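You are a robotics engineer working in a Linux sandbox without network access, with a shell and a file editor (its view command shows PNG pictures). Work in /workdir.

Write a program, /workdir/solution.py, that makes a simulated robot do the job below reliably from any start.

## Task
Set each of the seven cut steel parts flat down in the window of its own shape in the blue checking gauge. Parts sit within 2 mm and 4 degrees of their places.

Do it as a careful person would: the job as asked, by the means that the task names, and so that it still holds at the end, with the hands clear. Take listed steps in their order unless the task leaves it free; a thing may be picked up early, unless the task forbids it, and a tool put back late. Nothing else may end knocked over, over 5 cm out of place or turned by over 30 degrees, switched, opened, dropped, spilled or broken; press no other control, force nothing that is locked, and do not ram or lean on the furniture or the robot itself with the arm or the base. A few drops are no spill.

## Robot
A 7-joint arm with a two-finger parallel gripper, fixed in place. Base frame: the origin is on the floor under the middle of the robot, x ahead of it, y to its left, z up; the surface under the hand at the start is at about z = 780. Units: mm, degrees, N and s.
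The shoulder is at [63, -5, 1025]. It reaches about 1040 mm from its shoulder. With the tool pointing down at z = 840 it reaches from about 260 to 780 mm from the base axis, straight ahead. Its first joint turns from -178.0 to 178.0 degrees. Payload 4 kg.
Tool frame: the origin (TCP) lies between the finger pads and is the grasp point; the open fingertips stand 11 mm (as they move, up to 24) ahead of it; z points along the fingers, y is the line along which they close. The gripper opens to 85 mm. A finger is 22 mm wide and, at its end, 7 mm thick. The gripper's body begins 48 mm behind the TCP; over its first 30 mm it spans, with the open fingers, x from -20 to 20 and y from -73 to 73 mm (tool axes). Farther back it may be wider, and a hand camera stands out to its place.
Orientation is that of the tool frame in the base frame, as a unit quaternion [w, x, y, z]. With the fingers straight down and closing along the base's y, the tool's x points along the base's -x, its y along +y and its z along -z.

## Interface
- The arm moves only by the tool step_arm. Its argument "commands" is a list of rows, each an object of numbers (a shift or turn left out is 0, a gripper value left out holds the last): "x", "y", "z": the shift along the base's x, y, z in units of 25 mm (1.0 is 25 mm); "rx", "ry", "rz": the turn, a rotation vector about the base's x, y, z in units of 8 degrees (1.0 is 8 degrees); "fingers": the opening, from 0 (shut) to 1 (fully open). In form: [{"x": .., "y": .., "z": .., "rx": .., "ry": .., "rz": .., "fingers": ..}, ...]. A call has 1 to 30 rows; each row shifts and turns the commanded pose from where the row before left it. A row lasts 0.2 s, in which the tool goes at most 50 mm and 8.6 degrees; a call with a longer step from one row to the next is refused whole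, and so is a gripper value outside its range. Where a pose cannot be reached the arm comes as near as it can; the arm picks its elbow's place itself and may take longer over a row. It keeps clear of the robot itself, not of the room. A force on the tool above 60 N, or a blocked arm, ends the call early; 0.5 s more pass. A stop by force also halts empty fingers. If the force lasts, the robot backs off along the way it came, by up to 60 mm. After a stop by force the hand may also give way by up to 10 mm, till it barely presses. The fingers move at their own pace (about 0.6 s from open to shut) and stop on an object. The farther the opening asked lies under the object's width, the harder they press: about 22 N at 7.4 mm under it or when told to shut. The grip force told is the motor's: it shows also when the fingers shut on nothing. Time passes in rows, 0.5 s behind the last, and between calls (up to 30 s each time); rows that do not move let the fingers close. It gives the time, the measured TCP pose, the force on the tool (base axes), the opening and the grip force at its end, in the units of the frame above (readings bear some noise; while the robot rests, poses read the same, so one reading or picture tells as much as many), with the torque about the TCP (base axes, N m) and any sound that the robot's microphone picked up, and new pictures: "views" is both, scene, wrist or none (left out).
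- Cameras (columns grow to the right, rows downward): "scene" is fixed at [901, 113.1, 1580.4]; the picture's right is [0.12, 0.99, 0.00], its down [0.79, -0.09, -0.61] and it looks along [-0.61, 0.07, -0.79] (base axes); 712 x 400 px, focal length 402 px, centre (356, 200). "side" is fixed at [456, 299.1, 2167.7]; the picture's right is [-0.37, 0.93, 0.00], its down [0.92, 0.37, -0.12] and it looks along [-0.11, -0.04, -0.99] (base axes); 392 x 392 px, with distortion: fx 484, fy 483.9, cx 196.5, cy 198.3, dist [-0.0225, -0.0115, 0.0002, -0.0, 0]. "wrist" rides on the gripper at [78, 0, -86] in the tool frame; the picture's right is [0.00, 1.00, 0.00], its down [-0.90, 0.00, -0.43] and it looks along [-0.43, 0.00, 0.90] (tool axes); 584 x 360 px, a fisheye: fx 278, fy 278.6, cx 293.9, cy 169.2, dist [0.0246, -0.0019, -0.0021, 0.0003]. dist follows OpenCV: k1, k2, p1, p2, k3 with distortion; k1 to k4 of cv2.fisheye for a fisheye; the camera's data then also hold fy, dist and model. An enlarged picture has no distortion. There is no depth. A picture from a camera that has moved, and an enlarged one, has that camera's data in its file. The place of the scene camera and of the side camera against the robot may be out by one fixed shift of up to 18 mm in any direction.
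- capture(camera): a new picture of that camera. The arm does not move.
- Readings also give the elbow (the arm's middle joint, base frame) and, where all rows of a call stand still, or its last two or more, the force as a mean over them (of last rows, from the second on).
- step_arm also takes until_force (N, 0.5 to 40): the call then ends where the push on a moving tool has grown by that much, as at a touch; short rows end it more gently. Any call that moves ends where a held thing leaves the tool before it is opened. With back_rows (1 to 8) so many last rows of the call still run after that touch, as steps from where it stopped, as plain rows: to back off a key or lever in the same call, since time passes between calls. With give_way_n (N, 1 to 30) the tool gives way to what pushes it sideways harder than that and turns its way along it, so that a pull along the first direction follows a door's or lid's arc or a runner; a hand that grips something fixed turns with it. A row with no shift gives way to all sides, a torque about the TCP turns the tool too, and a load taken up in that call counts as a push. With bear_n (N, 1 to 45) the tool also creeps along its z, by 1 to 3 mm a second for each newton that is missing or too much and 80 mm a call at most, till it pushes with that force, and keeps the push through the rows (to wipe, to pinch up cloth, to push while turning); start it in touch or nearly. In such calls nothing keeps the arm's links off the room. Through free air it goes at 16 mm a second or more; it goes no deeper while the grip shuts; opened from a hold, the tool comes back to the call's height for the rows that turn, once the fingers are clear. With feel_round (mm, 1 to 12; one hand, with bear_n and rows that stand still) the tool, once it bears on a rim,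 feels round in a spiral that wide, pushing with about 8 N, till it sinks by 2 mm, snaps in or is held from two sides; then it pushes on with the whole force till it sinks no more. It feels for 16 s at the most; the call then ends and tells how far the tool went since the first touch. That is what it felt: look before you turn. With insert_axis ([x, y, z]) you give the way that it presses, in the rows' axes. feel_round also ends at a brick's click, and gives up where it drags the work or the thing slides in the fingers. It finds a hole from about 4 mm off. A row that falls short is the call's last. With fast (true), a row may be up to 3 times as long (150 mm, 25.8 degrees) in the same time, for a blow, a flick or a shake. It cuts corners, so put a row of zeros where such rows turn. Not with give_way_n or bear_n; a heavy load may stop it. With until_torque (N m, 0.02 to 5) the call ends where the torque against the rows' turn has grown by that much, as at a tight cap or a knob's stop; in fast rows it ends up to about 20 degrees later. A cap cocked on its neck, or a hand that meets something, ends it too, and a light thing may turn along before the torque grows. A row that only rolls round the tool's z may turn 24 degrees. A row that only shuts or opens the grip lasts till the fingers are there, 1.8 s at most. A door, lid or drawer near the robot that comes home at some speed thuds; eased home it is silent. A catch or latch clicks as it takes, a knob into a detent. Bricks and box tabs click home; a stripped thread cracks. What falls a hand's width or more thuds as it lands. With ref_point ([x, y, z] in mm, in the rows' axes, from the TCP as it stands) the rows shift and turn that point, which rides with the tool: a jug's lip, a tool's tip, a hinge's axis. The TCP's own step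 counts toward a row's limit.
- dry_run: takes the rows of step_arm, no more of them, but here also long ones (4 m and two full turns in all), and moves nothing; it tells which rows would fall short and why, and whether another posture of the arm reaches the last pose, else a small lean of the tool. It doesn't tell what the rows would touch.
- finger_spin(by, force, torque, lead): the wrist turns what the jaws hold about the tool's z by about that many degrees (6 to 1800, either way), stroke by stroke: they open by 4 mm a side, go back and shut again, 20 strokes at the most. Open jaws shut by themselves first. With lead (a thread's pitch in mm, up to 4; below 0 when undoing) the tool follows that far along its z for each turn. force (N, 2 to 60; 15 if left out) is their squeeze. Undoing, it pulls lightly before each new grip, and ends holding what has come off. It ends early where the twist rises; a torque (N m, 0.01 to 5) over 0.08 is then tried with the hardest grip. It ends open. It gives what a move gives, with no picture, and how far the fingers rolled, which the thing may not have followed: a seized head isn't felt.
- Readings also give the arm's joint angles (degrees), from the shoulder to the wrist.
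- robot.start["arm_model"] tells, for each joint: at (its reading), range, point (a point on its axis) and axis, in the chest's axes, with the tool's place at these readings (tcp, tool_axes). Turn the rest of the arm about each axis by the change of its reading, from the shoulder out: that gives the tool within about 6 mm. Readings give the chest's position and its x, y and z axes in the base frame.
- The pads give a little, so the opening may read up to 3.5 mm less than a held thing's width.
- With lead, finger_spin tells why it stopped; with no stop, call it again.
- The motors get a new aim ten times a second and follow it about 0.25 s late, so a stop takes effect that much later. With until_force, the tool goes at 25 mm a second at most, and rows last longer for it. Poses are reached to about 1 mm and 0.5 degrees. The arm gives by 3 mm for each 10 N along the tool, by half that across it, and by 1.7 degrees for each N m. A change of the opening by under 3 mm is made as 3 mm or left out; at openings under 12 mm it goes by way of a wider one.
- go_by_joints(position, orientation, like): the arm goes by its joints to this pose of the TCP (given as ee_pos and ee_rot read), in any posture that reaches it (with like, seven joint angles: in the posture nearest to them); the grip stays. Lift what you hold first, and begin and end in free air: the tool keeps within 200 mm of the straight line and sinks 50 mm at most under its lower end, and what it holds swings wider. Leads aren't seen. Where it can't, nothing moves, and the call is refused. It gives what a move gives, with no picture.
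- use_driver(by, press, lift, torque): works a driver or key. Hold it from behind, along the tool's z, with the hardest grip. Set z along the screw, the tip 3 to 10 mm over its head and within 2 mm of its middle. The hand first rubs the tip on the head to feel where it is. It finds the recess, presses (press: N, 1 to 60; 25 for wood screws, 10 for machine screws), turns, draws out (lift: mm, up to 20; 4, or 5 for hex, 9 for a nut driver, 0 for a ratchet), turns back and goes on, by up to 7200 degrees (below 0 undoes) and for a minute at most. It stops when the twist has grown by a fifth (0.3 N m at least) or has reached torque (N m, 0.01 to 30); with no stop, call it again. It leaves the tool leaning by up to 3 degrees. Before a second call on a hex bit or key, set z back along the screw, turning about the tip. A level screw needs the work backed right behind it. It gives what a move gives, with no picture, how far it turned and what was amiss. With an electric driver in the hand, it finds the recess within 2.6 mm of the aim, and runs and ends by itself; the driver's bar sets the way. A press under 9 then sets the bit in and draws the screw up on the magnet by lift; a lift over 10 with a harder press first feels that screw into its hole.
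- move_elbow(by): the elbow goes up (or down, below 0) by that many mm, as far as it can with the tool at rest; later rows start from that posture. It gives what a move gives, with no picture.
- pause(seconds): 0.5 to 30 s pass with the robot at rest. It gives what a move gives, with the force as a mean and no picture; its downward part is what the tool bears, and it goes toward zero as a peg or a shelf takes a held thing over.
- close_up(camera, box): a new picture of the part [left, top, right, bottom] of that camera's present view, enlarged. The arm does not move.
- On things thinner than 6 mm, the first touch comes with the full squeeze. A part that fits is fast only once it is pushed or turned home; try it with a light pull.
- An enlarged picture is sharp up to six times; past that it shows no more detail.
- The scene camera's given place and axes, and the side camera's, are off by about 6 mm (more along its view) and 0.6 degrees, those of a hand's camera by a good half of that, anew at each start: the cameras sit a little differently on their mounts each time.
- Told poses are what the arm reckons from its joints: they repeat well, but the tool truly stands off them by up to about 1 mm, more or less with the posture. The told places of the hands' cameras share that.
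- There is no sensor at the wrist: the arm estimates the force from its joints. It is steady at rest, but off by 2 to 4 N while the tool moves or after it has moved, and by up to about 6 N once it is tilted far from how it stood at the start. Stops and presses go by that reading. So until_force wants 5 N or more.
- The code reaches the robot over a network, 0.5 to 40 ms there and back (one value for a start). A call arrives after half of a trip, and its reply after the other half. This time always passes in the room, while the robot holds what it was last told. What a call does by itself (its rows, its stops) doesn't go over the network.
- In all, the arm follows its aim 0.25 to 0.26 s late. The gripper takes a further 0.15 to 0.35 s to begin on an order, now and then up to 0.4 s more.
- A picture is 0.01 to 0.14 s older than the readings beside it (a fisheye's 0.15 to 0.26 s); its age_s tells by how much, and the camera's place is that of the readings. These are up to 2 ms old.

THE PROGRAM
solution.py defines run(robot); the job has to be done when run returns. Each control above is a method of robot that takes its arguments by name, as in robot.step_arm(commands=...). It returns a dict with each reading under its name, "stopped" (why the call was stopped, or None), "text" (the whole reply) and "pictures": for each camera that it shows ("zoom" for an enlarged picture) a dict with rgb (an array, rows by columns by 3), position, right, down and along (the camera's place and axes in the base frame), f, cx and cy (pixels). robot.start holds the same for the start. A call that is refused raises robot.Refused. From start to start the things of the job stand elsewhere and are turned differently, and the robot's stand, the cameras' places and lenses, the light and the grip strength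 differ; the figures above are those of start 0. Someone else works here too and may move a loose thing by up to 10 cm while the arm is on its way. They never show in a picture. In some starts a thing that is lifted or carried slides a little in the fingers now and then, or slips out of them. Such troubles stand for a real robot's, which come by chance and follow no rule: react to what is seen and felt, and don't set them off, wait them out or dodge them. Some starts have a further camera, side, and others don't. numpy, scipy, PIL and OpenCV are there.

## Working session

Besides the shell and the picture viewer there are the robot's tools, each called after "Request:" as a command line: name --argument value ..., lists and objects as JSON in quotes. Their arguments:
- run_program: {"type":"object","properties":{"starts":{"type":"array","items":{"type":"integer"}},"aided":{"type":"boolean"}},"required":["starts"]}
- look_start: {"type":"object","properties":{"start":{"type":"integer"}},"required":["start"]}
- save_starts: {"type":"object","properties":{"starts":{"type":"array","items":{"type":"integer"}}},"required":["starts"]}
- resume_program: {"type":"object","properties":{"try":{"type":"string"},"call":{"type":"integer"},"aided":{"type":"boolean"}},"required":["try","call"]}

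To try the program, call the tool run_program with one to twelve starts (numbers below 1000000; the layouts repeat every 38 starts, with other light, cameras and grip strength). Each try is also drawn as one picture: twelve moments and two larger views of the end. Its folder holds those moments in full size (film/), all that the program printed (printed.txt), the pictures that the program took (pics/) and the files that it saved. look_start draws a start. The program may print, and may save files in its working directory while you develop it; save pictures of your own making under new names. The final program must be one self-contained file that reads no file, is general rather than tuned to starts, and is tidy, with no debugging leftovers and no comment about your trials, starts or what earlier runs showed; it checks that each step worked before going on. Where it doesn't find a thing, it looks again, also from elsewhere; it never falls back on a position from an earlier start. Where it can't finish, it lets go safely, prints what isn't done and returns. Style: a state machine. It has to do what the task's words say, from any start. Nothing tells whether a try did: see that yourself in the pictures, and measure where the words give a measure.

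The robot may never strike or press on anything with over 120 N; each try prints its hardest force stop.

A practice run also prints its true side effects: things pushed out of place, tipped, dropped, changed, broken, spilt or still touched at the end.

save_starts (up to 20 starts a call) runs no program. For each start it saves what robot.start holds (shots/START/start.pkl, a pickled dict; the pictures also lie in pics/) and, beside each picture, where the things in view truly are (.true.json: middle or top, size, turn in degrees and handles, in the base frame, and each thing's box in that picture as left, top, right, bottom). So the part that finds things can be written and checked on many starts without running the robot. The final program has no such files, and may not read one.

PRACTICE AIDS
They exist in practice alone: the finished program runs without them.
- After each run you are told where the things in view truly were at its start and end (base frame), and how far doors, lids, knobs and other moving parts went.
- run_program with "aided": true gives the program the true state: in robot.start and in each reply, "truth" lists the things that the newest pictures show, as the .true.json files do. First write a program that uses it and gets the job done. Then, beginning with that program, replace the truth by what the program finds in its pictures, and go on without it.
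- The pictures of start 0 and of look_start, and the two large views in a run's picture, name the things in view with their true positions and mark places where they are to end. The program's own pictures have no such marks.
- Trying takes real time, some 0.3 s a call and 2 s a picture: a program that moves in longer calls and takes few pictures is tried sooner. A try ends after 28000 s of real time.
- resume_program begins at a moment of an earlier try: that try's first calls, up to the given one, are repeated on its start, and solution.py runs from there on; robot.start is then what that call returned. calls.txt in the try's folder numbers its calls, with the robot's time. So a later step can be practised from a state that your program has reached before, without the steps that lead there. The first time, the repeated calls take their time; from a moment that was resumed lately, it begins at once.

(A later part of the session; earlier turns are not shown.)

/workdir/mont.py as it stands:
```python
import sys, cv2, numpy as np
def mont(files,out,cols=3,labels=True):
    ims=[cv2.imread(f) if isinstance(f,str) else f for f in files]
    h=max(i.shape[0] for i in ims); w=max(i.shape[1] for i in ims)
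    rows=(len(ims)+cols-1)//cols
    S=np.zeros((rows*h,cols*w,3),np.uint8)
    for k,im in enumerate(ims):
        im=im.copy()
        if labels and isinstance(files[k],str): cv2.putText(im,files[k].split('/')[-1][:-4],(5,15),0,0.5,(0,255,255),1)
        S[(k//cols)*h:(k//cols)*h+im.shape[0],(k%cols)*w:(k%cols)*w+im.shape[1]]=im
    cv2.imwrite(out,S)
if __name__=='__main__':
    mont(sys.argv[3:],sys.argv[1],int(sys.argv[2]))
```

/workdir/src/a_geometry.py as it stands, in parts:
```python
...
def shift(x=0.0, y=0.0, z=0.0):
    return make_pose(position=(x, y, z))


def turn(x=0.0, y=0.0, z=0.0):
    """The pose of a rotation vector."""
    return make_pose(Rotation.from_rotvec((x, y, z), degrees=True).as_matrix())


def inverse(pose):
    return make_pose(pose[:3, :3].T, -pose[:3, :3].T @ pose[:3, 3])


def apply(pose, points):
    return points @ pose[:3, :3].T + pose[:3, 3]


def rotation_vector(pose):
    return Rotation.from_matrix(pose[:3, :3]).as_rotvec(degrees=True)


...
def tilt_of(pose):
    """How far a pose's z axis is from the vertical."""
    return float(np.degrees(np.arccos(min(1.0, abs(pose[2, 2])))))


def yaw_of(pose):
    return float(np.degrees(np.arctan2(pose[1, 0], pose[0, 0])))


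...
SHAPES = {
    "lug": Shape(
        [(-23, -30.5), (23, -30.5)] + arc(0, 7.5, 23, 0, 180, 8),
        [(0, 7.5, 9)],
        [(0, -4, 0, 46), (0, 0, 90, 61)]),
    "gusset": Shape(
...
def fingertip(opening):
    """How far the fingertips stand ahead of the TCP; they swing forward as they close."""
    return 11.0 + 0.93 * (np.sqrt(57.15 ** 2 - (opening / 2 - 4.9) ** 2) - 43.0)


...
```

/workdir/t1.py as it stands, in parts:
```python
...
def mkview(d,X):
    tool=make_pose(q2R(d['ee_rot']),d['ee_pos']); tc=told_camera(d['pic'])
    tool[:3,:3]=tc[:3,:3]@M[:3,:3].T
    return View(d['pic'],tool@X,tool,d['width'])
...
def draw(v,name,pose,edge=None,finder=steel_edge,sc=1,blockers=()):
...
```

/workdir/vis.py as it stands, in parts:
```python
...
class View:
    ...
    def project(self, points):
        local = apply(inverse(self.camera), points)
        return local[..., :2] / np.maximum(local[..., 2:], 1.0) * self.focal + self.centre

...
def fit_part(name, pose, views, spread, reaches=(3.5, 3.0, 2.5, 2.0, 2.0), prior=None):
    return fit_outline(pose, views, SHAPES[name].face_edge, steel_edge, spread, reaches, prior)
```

View /workdir/v/a.png

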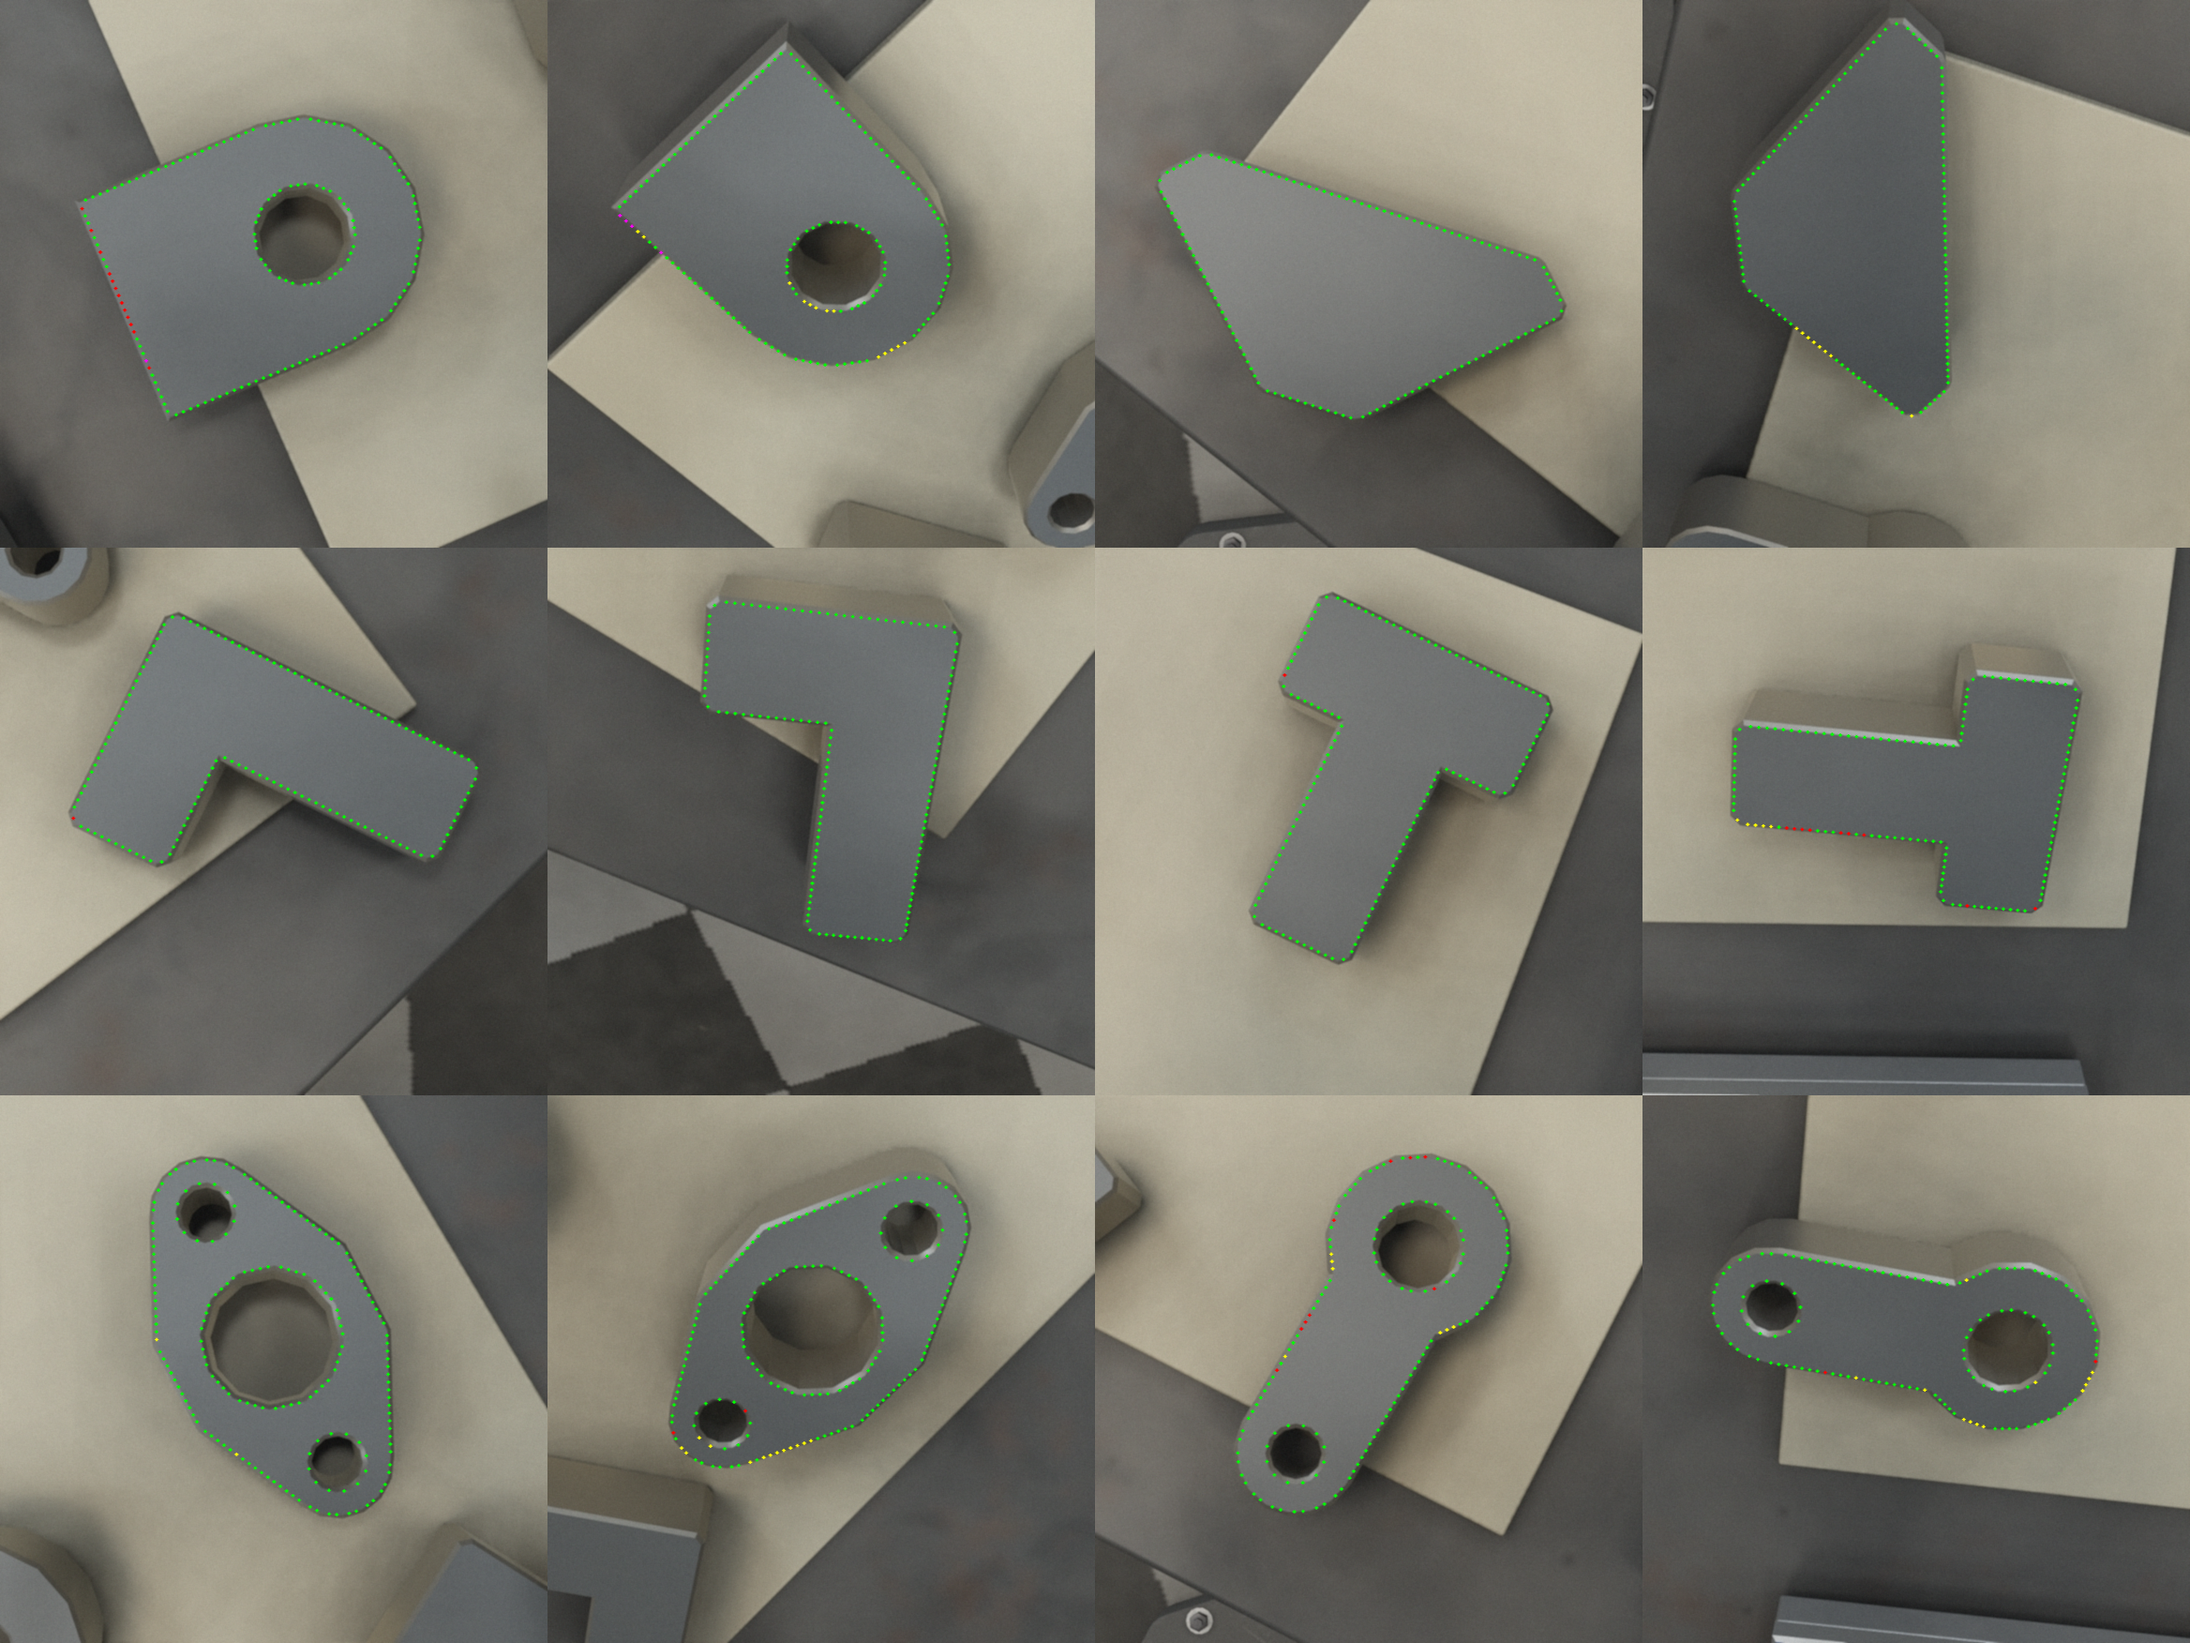

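```bash
cd /workdir && cat solution.py && cat showtags.py && cat shots/0/pics/*scene.true.json | head -c 3000; ls shots/0/pics
```

```text
import numpy as np, pickle, time, cv2
from scipy.spatial.transform import Rotation as Rot
def q2R(q): return Rot.from_quat([q[1],q[2],q[3],q[0]]).as_matrix()
def R2q(R):
    q=Rot.from_matrix(R).as_quat(); return [q[3],q[0],q[1],q[2]]
def Rax(ax,a): return Rot.from_euler(ax,a,degrees=True).as_matrix()
def down(a,pitch=0): return Rax('z',a)@np.diag([1.,-1,-1])@Rax('y',pitch)
CAM=np.array([78,0,-86.])
class Arm:
    def __init__(s,robot):
        s.robot=robot; st=robot.start; s.p=np.array(st['ee_pos']); s.R=q2R(st['ee_rot']); s.out=[]; s.last=st
    def rows(s,p,R,step=40):
        d=np.array(p)-s.p; rv=Rot.from_matrix(R@s.R.T).as_rotvec(degrees=True)
        n=int(max(1,np.ceil(np.linalg.norm(d)/step),np.ceil(np.linalg.norm(rv)/8)))
        return [dict(x=d[0]/n/25,y=d[1]/n/25,z=d[2]/n/25,rx=rv[0]/n/8,ry=rv[1]/n/8,rz=rv[2]/n/8) for _ in range(n)]
    def move(s,p,R,step=40,settle=2,fingers=None,**kw):
        rows=s.rows(p,R,step)+[{} for _ in range(settle)]
        if fingers is not None: rows[0]['fingers']=fingers
        r=s.robot.step_arm(commands=rows,**kw)
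        s.p=np.array(p,float);s.R=R; s.last=r
        e=np.array(r['ee_pos'])-s.p
        print('move',np.round(p,1),'err',e.round(1),'j',r['joint angles'],'F',r['wrist_force'],'w',r['width'],r['grasp_force'],r['stopped'])
        if np.linalg.norm(e)>3 or r['stopped']:
            print(r['text']); s.p=np.array(r['ee_pos']); s.R=q2R(r['ee_rot'])
        return r
    def home(s,p,R):
        az=np.degrees(np.arctan2(p[1],p[0]-60))
        r=s.robot.go_by_joints(position=list(map(float,p)),orientation=list(map(float,R2q(R))),like=[az,20,0,80,0,70,0])
        print(r['text']); s.p=np.array(p,float); s.R=R; s.last=r
    def zoom(s,tag,box):
        r=s.robot.close_up(camera='wrist',box=[float(b) for b in box])
        z=r['pictures']['zoom']
        s.out.append(dict(tag=tag,pic=z,box=box,ee_pos=s.last['ee_pos'],ee_rot=s.last['ee_rot'],joints=s.last['joint angles'],width=s.last['width'],truth=r.get('truth'),keys=list(r.keys())))
        return z
    def save(s): pickle.dump(s.out,open('out.pkl','wb'))
import numpy as np
def arc(cx,cy,r,a0,a1,n): return [(cx+r*np.cos(a),cy+r*np.sin(a)) for a in np.radians(np.linspace(a0,a1,n+1))]
SH={
'lug':([(-23,-30.5),(23,-30.5)]+arc(0,7.5,23,0,180,8),[(0,7.5,9)]),
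'gusset':([(-30,-16),(-16,-30),(28,-30),(30,-28),(30,-18),(-18,30),(-28,30),(-30,28)],[]),
'angle':([(-23,-32),(-21,-34),(21,-34),(23,-32),(23,-14),(21,-12),(-1,-12),(-1,32),(-3,34),(-21,34),(-23,32)],[]),
'tee':([(-11,-30),(-9,-32),(9,-32),(11,-30),(11,10),(23,10),(25,12),(25,30),(23,32),(-23,32),(-25,30),(-25,12),(-23,10),(-11,10)],[]),
'flange':([(21,-9),(21,9)]+arc(0,27,11,20,160,6)+[(-21,9),(-21,-9)]+arc(0,-27,11,200,340,6),[(0,0,13),(0,27,5),(0,-27,5)]),
'link':(arc(0,-20,18,131.8,408.2,12)+arc(0,26,12,0,180,8),[(0,-20,8),(0,26,5)]),
'fork':(arc(0,-9,23,180,360,8)+[(23,32),(9,32),(9,-2),(-9,-2),(-9,32),(-23,32)],[]),
}
WIN={'lug':(-105,45.5,180),'gusset':(-28,46,0),'link':(35.5,44,-15),'fork':(105,46,0),'angle':(0,-44,90),'flange':(-96,-44,60),'tee':(100,-46,-110)}
WIN={'lug':(-105,45.5,180),'gusset':(-28,46,0),'link':(38,44,-15),'fork':(105,46,0),'angle':(0,-44,90),'flange':(-96,-44,60),'tee':(96,-44,-110)}
GR={'lug':((0,-4),0,46),'fork':((0,1),0,46),'tee':((0,-4),0,22),'angle':((-12,2),0,22),'gusset':((-8.5,-8.5),45,41),'flange':((0,0),0,42),'link':((0,7),0,24)}
def wrap(a): return (a+180)%360-180
def azi(p): return np.degrees(np.arctan2(p[1],p[0]-60))
def tip(w): return 11+(np.sqrt(57.15**2-(w/2-4.9)**2)-43)*13/14
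def run(robot):
    A=Arm(robot)
    T={t['name']:t for t in robot.start['truth']}
    G=np.array([406.0,293.6,800]); Rg=Rax('z',-45)
    A.home(G+[0,0,150],down(45))
    for k in range(4): r=robot.pause(seconds=0.5); print(r['ee_pos'],r['wrist_force'])
    A.move(G+[0,0,45],down(45),settle=0)
    for k in range(5): r=robot.pause(seconds=0.5); print(r['ee_pos'],r['wrist_force'])
    for k in range(4): A.move(A.p+[0.3,0,0],down(45),settle=0)
    for k in range(4): A.move(A.p+[-0.3,0,0],down(45),settle=0)
    for w in (85,60,46,22,0):
        P=G+Rg@[0,-3,0]
        A.move(P+[0,0,32],down(45),fingers=w/85,settle=5)
        r=A.move(P+[0,0,5],down(45),step=2,settle=0,until_force=6); print('TOUCH',w,r['ee_pos'],r['width'],r['wrist_force'])
        r=robot.pause(seconds=0.5); print(r['ee_pos'],r['wrist_force'])
        A.move(P+[0,0,32],down(45))
    P=G+Rg@[-36,38,0]
    A.move(P+[0,0,32],down(45))
    r=A.move(P+[0,0,8],down(45),step=2,settle=0,until_force=6); print('FLOOR',r['ee_pos'],r['wrist_force'])
    r=robot.pause(seconds=0.5); print(r['ee_pos'],r['wrist_force'])
    A.move(P+[0,0,80],down(45)); yaw=45
    def goto(p,y,**kw):
        nonlocal yaw
        n=int(abs(y-yaw)//120)+1; p0=A.p.copy()
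        for k in range(1,n+1): r=A.move(p0+(p-p0)*k/n,down(yaw+(y-yaw)*k/n),**kw)
        yaw=y; return r
    for n in ['gusset','link','tee','fork','lug','flange','angle']:
        t=T['cut '+n]; (gx,gy),ga,w=GR[n]
        P=np.array([*t['centre'][:2],805])+Rax('z',t['yaw'])@[gx,gy,0]
        W=G+Rg@(np.array([*WIN[n][:2],0])+Rax('z',WIN[n][2])@[gx,gy,0])
        best=None
        for flip in (90,-90):
            a=wrap(t['yaw']+ga+flip-azi(P)); b=wrap(-45+WIN[n][2]+ga+flip-azi(W))
            if best is None or max(abs(a),abs(b))<best[0]: best=(max(abs(a),abs(b)),a+azi(P),b+azi(W))
        _,ya,yb=best; print('=====',n,best)
        zt=tip(w)-9
        goto(P+[0,0,80],ya,fingers=(w+14)/85)
        r=robot.move_elbow(by=200); print(r['joint angles']); 
        goto(P+[0,0,zt+35],ya)
        A.zoom('pre_'+n,[294-100,195-100,294+100,195+100])
        goto(P+[0,0,zt],ya,step=5,until_force=10)
        A.move(A.p,A.R,fingers=0,settle=5)
        goto(P+[0,0,zt+50],ya,step=15)
        A.zoom('held_'+n,[294-120,235-120,294+120,235+120])
        goto(W+[0,0,zt+20+25],yb,step=25)
        A.zoom('hover_'+n,[294-120,235-120,294+120,235+120])
        goto(W+[0,0,zt+20+7],yb,step=25)
        A.zoom('low_'+n,[294-120,235-120,294+120,235+120])
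        A.zoom('lowwide_'+n,[294-170,185-170,294+170,185+170])
        r=goto(W+[0,0,zt+20-12],yb,step=1.5,settle=0,until_force=10)
        print('bottom z',r['ee_pos'][2]-zt-20)
        r=robot.pause(seconds=0.5); print(r['ee_pos'],r['wrist_force'],r['ft_torque']); A.last=r
        A.zoom('seated_'+n,[294-120,235-120,294+120,235+120])
        A.move(A.p,A.R,fingers=(w+8)/85,settle=4)
        goto(A.p+[0,0,60],yb,step=15)
        A.zoom('after_'+n,[294-120,160-120,294+120,160+120])
    A.save()
import pickle,sys,cv2
from mont import mont
D=pickle.load(open(sys.argv[1],'rb')); sc=float(sys.argv[3])
ims=[]
for d in D:
    if any(d['tag'].startswith(t) for t in sys.argv[4:]):
        im=cv2.resize(d['pic']['rgb'][...,::-1],None,fx=sc,fy=sc,interpolation=cv2.INTER_AREA); cv2.putText(im,d['tag'],(5,15),0,0.5,(0,255,255),1); ims.append(im)
mont(ims,'v/a.png',int(sys.argv[2]))
{"time_s": 0.0, "things": [{"name": "cut lug", "centre": [559.0, 123.0, 795.0], "size": [46.0, 61.0, 20.0], "yaw": -143.0, "tilt": 0, "foot_top_z": [785.0, 805.0], "box": [324, 294, 357, 327]}, {"name": "cut gusset", "centre": [112.0, 462.0, 795.0], "size": [60.0, 60.0, 20.0], "yaw": 20.0, "tilt": 0, "foot_top_z": [785.0, 805.0], "box": [430, 137, 447, 161]}, {"name": "cut angle", "centre": [563.0, 5.0, 795.0], "size": [46.0, 68.0, 20.0], "yaw": 154.0, "tilt": 0, "foot_top_z": [785.0, 805.0], "box": [260, 311, 301, 338]}, {"name": "cut tee", "centre": [280.0, 496.0, 795.0], "size": [50.0, 64.0, 20.0], "yaw": -50.0, "tilt": 0, "foot_top_z": [785.0, 805.0], "box": [459, 182, 488, 207]}, {"name": "cut flange", "centre": [632.0, 66.0, 795.0], "size": [42.0, 76.0, 20.0], "yaw": 124.0, "tilt": 0, "foot_top_z": [785.0, 805.0], "box": [299, 334, 328, 369]}, {"name": "cut link", "centre": [185.0, 402.0, 795.0], "size":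 [36.0, 76.0, 20.0], "yaw": 132.0, "tilt": 0, "foot_top_z": [785.0, 805.0], "box": [415, 159, 441, 180]}, {"name": "cut fork", "centre": [190.0, 559.0, 795.0], "size": [46.0, 64.0, 20.0], "yaw": 0.0, "tilt": 0, "foot_top_z": [785.0, 805.0], "box": [472, 156, 499, 174]}, {"name": "checking gauge", "centre": [406.0, 294.0, 792.0], "size": [300.0, 200.0, 24.0], "yaw": -45.0, "tilt": 0, "foot_top_z": [780.0, 804.0], "box": [330, 183, 473, 317]}, {"name": "sanding block", "centre": [601.0, 347.0, 795.0], "size": [110.0, 62.0, 30.0], "yaw": -53.0, "tilt": 0, "foot_top_z": [780.0, 810.0], "box": [420, 290, 478, 350]}, {"name": "wide parts board", "centre": [214.0, 488.0, 782.0], "size": [170.0, 210.0, 5.0], "yaw": -45.0, "tilt": 0, "foot_top_z": [780.0, 785.0], "box": [411, 145, 510, 217]}]}000_scene.json
000_scene.png
000_scene.true.json
000_side.json
000_side.png
000_side.true.json
000_wrist.json
000_wrist.png
000_wrist.true.json
```

```bash
cd /workdir && cat src/a_geometry.py src/b_vision.py > vis.py && cat > t2.py <<'EOF'
from t1 import *
X,G=pickle.load(open('X0.pkl','rb'))
D=pickle.load(open('runs/006_start0/out.pkl','rb'))
ims=[]
for n in SHAPES:
    ds={d['tag'].split('_')[0]:d for d in D if d['tag'].endswith('_'+n)}
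    d=ds['pre']; v=mkview(d,X); t=[t for t in d['truth'] if t['name']=='cut '+n][0]
    p0=shift(*t['centre'][:2],805)@turn(z=t['yaw'])
    f=fit_part(n,p0,[v],[5,5,10,10,10,3]); e=inverse(p0)@f.pose
    print(n,'pre',round(f.support,2),round(f.visible,2),e[:3,3].round(2),rotation_vector(e).round(2))
    ims.append(draw(v,n,f.pose))
    gx,gy,ga,w=SHAPES[n].grips[0]
    tool=v.tool.copy(); tool[2,3]=805+fingertip(w)-9
    held=inverse(tool)@p0
    for tag in ('held','hover','low','seated'):
        v=mkview(ds[tag],X); p0=v.tool@held
        f=fit_part(n,p0,[v],[4,4,4,3,3,2]); e=inverse(v.tool)@f.pose
        dd=e@inverse(held)
        print('   ',tag,round(f.support,2),round(f.visible,2),(e[:3,3]-held[:3,3]).round(2),rotation_vector(dd).round(2),'world',f.pose[:3,3].round(1),round(yaw_of(f.pose),1),round(tilt_of(f.pose),1))
        im=draw(v,n,f.pose)
        if tag=='low':
            for pose,lo,hi in v.blockers:
                c=np.array(list(itertools.product(*zip(lo,hi))),float); c=apply(pose,c)
                if apply(inverse(v.camera),c)[:,2].min()<5: continue
                cv2.polylines(im,[cv2.convexHull(v.project(c).astype(np.int32))],True,(255,255,0),1)
        if tag in('low','seated'): ims.append(im)
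mont(ims[:12],'v/a.png',3); mont(ims[12:],'v/b.png',3)
EOF
python3 t2.py
```

```text
lug pre 0.95 1.0 [ 0.09 -0.71  0.64] [ 0.09  0.22 -0.31]
    held 0.91 0.83 [ 0.44 -0.84 -0.39] [-0.72  0.1   0.03] world [558.8 123.2 855.4] -143.0 0.7
    hover 0.9 0.83 [ 0.33 -0.79 -0.24] [-0.11 -0.12  0.2 ] world [364.3 400.8 845.7] 135.1 0.1
    low 0.96 0.83 [ 0.31 -0.8  -0.23] [-0.34 -0.15  0.14] world [364.1 400.2 827.7] 134.7 0.3
    seated 0.95 0.83 [ 0.38 -0.78 -0.26] [-0.1  -0.23  0.21] world [364.1 400.4 813.3] 134.7 0.2
gusset pre 1.0 1.0 [-0.69 -0.27  0.44] [-0.28 -0.22  0.34]
    held 0.9 0.76 [-0.21 -0.38  0.21] [-0.31 -0.69 -0.22] world [111.7 461.5 855. ] 20.2 0.8
    hover 0.88 0.76 [-0.18 -0.4   0.24] [-0.15 -0.41 -0.29] world [419.2 345.3 844.4] -44.4 0.5
    low 0.93 0.76 [-0.17 -0.4   0.25] [-0.11 -0.36 -0.28] world [419.  345.6 827. ] -44.4 0.5
    seated 0.88 0.76 [-0.09 -0.39  0.06] [-0.24 -0.25 -0.27] world [419.  346.  813.6] -44.3 0.3
angle pre 0.97 1.0 [-0.03 -0.08  0.45] [ 0.13 -0.04  0.24]
    held 0.96 0.86 [ 0.37  0.81 -0.61] [-0.17  0.39  0.25] world [563.3   5.2 855. ] 153.8 0.4
    hover 0.09 0.54 [-2.1   0.43 -1.86] [ 2.26  3.02 -0.73] world [514.   71.4 854.2] 127.7 3.8
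    low 0.33 0.49 [-6.66 -0.24 -2.14] [-0.46  3.58 -0.11] world [371.7 267.8 829.3] 45.5 3.6
    seated 0.42 0.6 [2.38 1.3  1.33] [ 0.39 -3.16  0.2 ] world [377.2 260.2 806.6] 44.7 3.2
tee pre 0.95 1.0 [0.73 0.02 0.41] [-0.1   0.59  0.33]
    held 0.9 0.88 [ 1.39  0.3  -2.46] [0.47 0.6  0.42] world [280.7 496.7 857.6] -50.4 0.7
    hover 0.92 0.89 [ 1.44  0.43 -1.81] [0.43 2.17 0.14] world [443.3 193.3 847.3] -155.0 2.2
    low 0.92 0.89 [ 1.48  0.43 -1.76] [0.18 2.45 0.04] world [442.5 193.5 828.8] -154.8 2.4
    seated 0.91 0.89 [ 1.42  0.48 -1.91] [0.73 1.97 0.2 ] world [443.4 193.9 814.8] -155.0 2.1
flange pre 0.96 1.0 [ 0.69 -0.27  0.57] [ 0.01 -0.79  0.47]
    held 0.95 0.79 [-0.17  0.41 -0.25] [ 0.65  0.07 -0.67] world [631.9  66.1 855.3] 124.3 0.6
    hover 0.15 0.54 [-2.79 -0.78 -1.44] [-1.74 -3.71  2.31] world [553.1 128.4 854.6] 95.9 3.7
    low 0.24 0.45 [1.63 0.34 0.69] [ 1.   -2.97 -5.54] world [307.5 329.6 826.5] 20.2 3.2
    seated 0.37 0.45 [1.73 0.36 2.27] [-7.08  1.55 -2.89] world [307.3 329.8 805.1] 17.5 7.2
link pre 0.98 1.0 [-0.22 -0.06  0.56] [ 0.04 -0.31 -0.25]
    held 0.95 0.58 [ 0.5  -0.88 -0.8 ] [-1.26 -0.43  0.82] world [184.5 401.3 855.4] 131.7 1.3
    hover 0.89 0.58 [ 0.22 -0.76  1.15] [0.22 1.44 0.54] world [465.8 298.8 843.4] -60.0 1.5
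    low 0.92 0.58 [ 0.26 -0.75  1.07] [0.34 1.5  0.57] world [465.7 298.1 826.1] -60.0 1.6
    seated 0.89 0.57 [ 0.31 -0.73  0.77] [ 0.45 -0.17  0.49] world [465.  298.4 813.3] -60.3 0.5
fork pre 0.94 1.0 [0.14 0.31 0.31] [-0.17  0.06 -0.25]
    held 0.91 0.85 [ 0.51 -0.96  0.73] [ 0.13 -0.39  0.2 ] world [188.8 558.8 855.3] -0.2 0.4
    hover 0.95 0.85 [ 0.54 -0.97  0.69] [ 0.17 -0.46  0.18] world [512.3 251.  844.6] -45.0 0.5
    low 0.95 0.85 [ 0.49 -0.95  0.79] [ 0.25 -0.47  0.17] world [512.7 251.7 825.8] -45.0 0.6
    seated 0.93 0.85 [ 0.54 -0.97  0.72] [ 0.14 -0.43  0.24] world [512.6 252.1 813.4] -45.1 0.5
```

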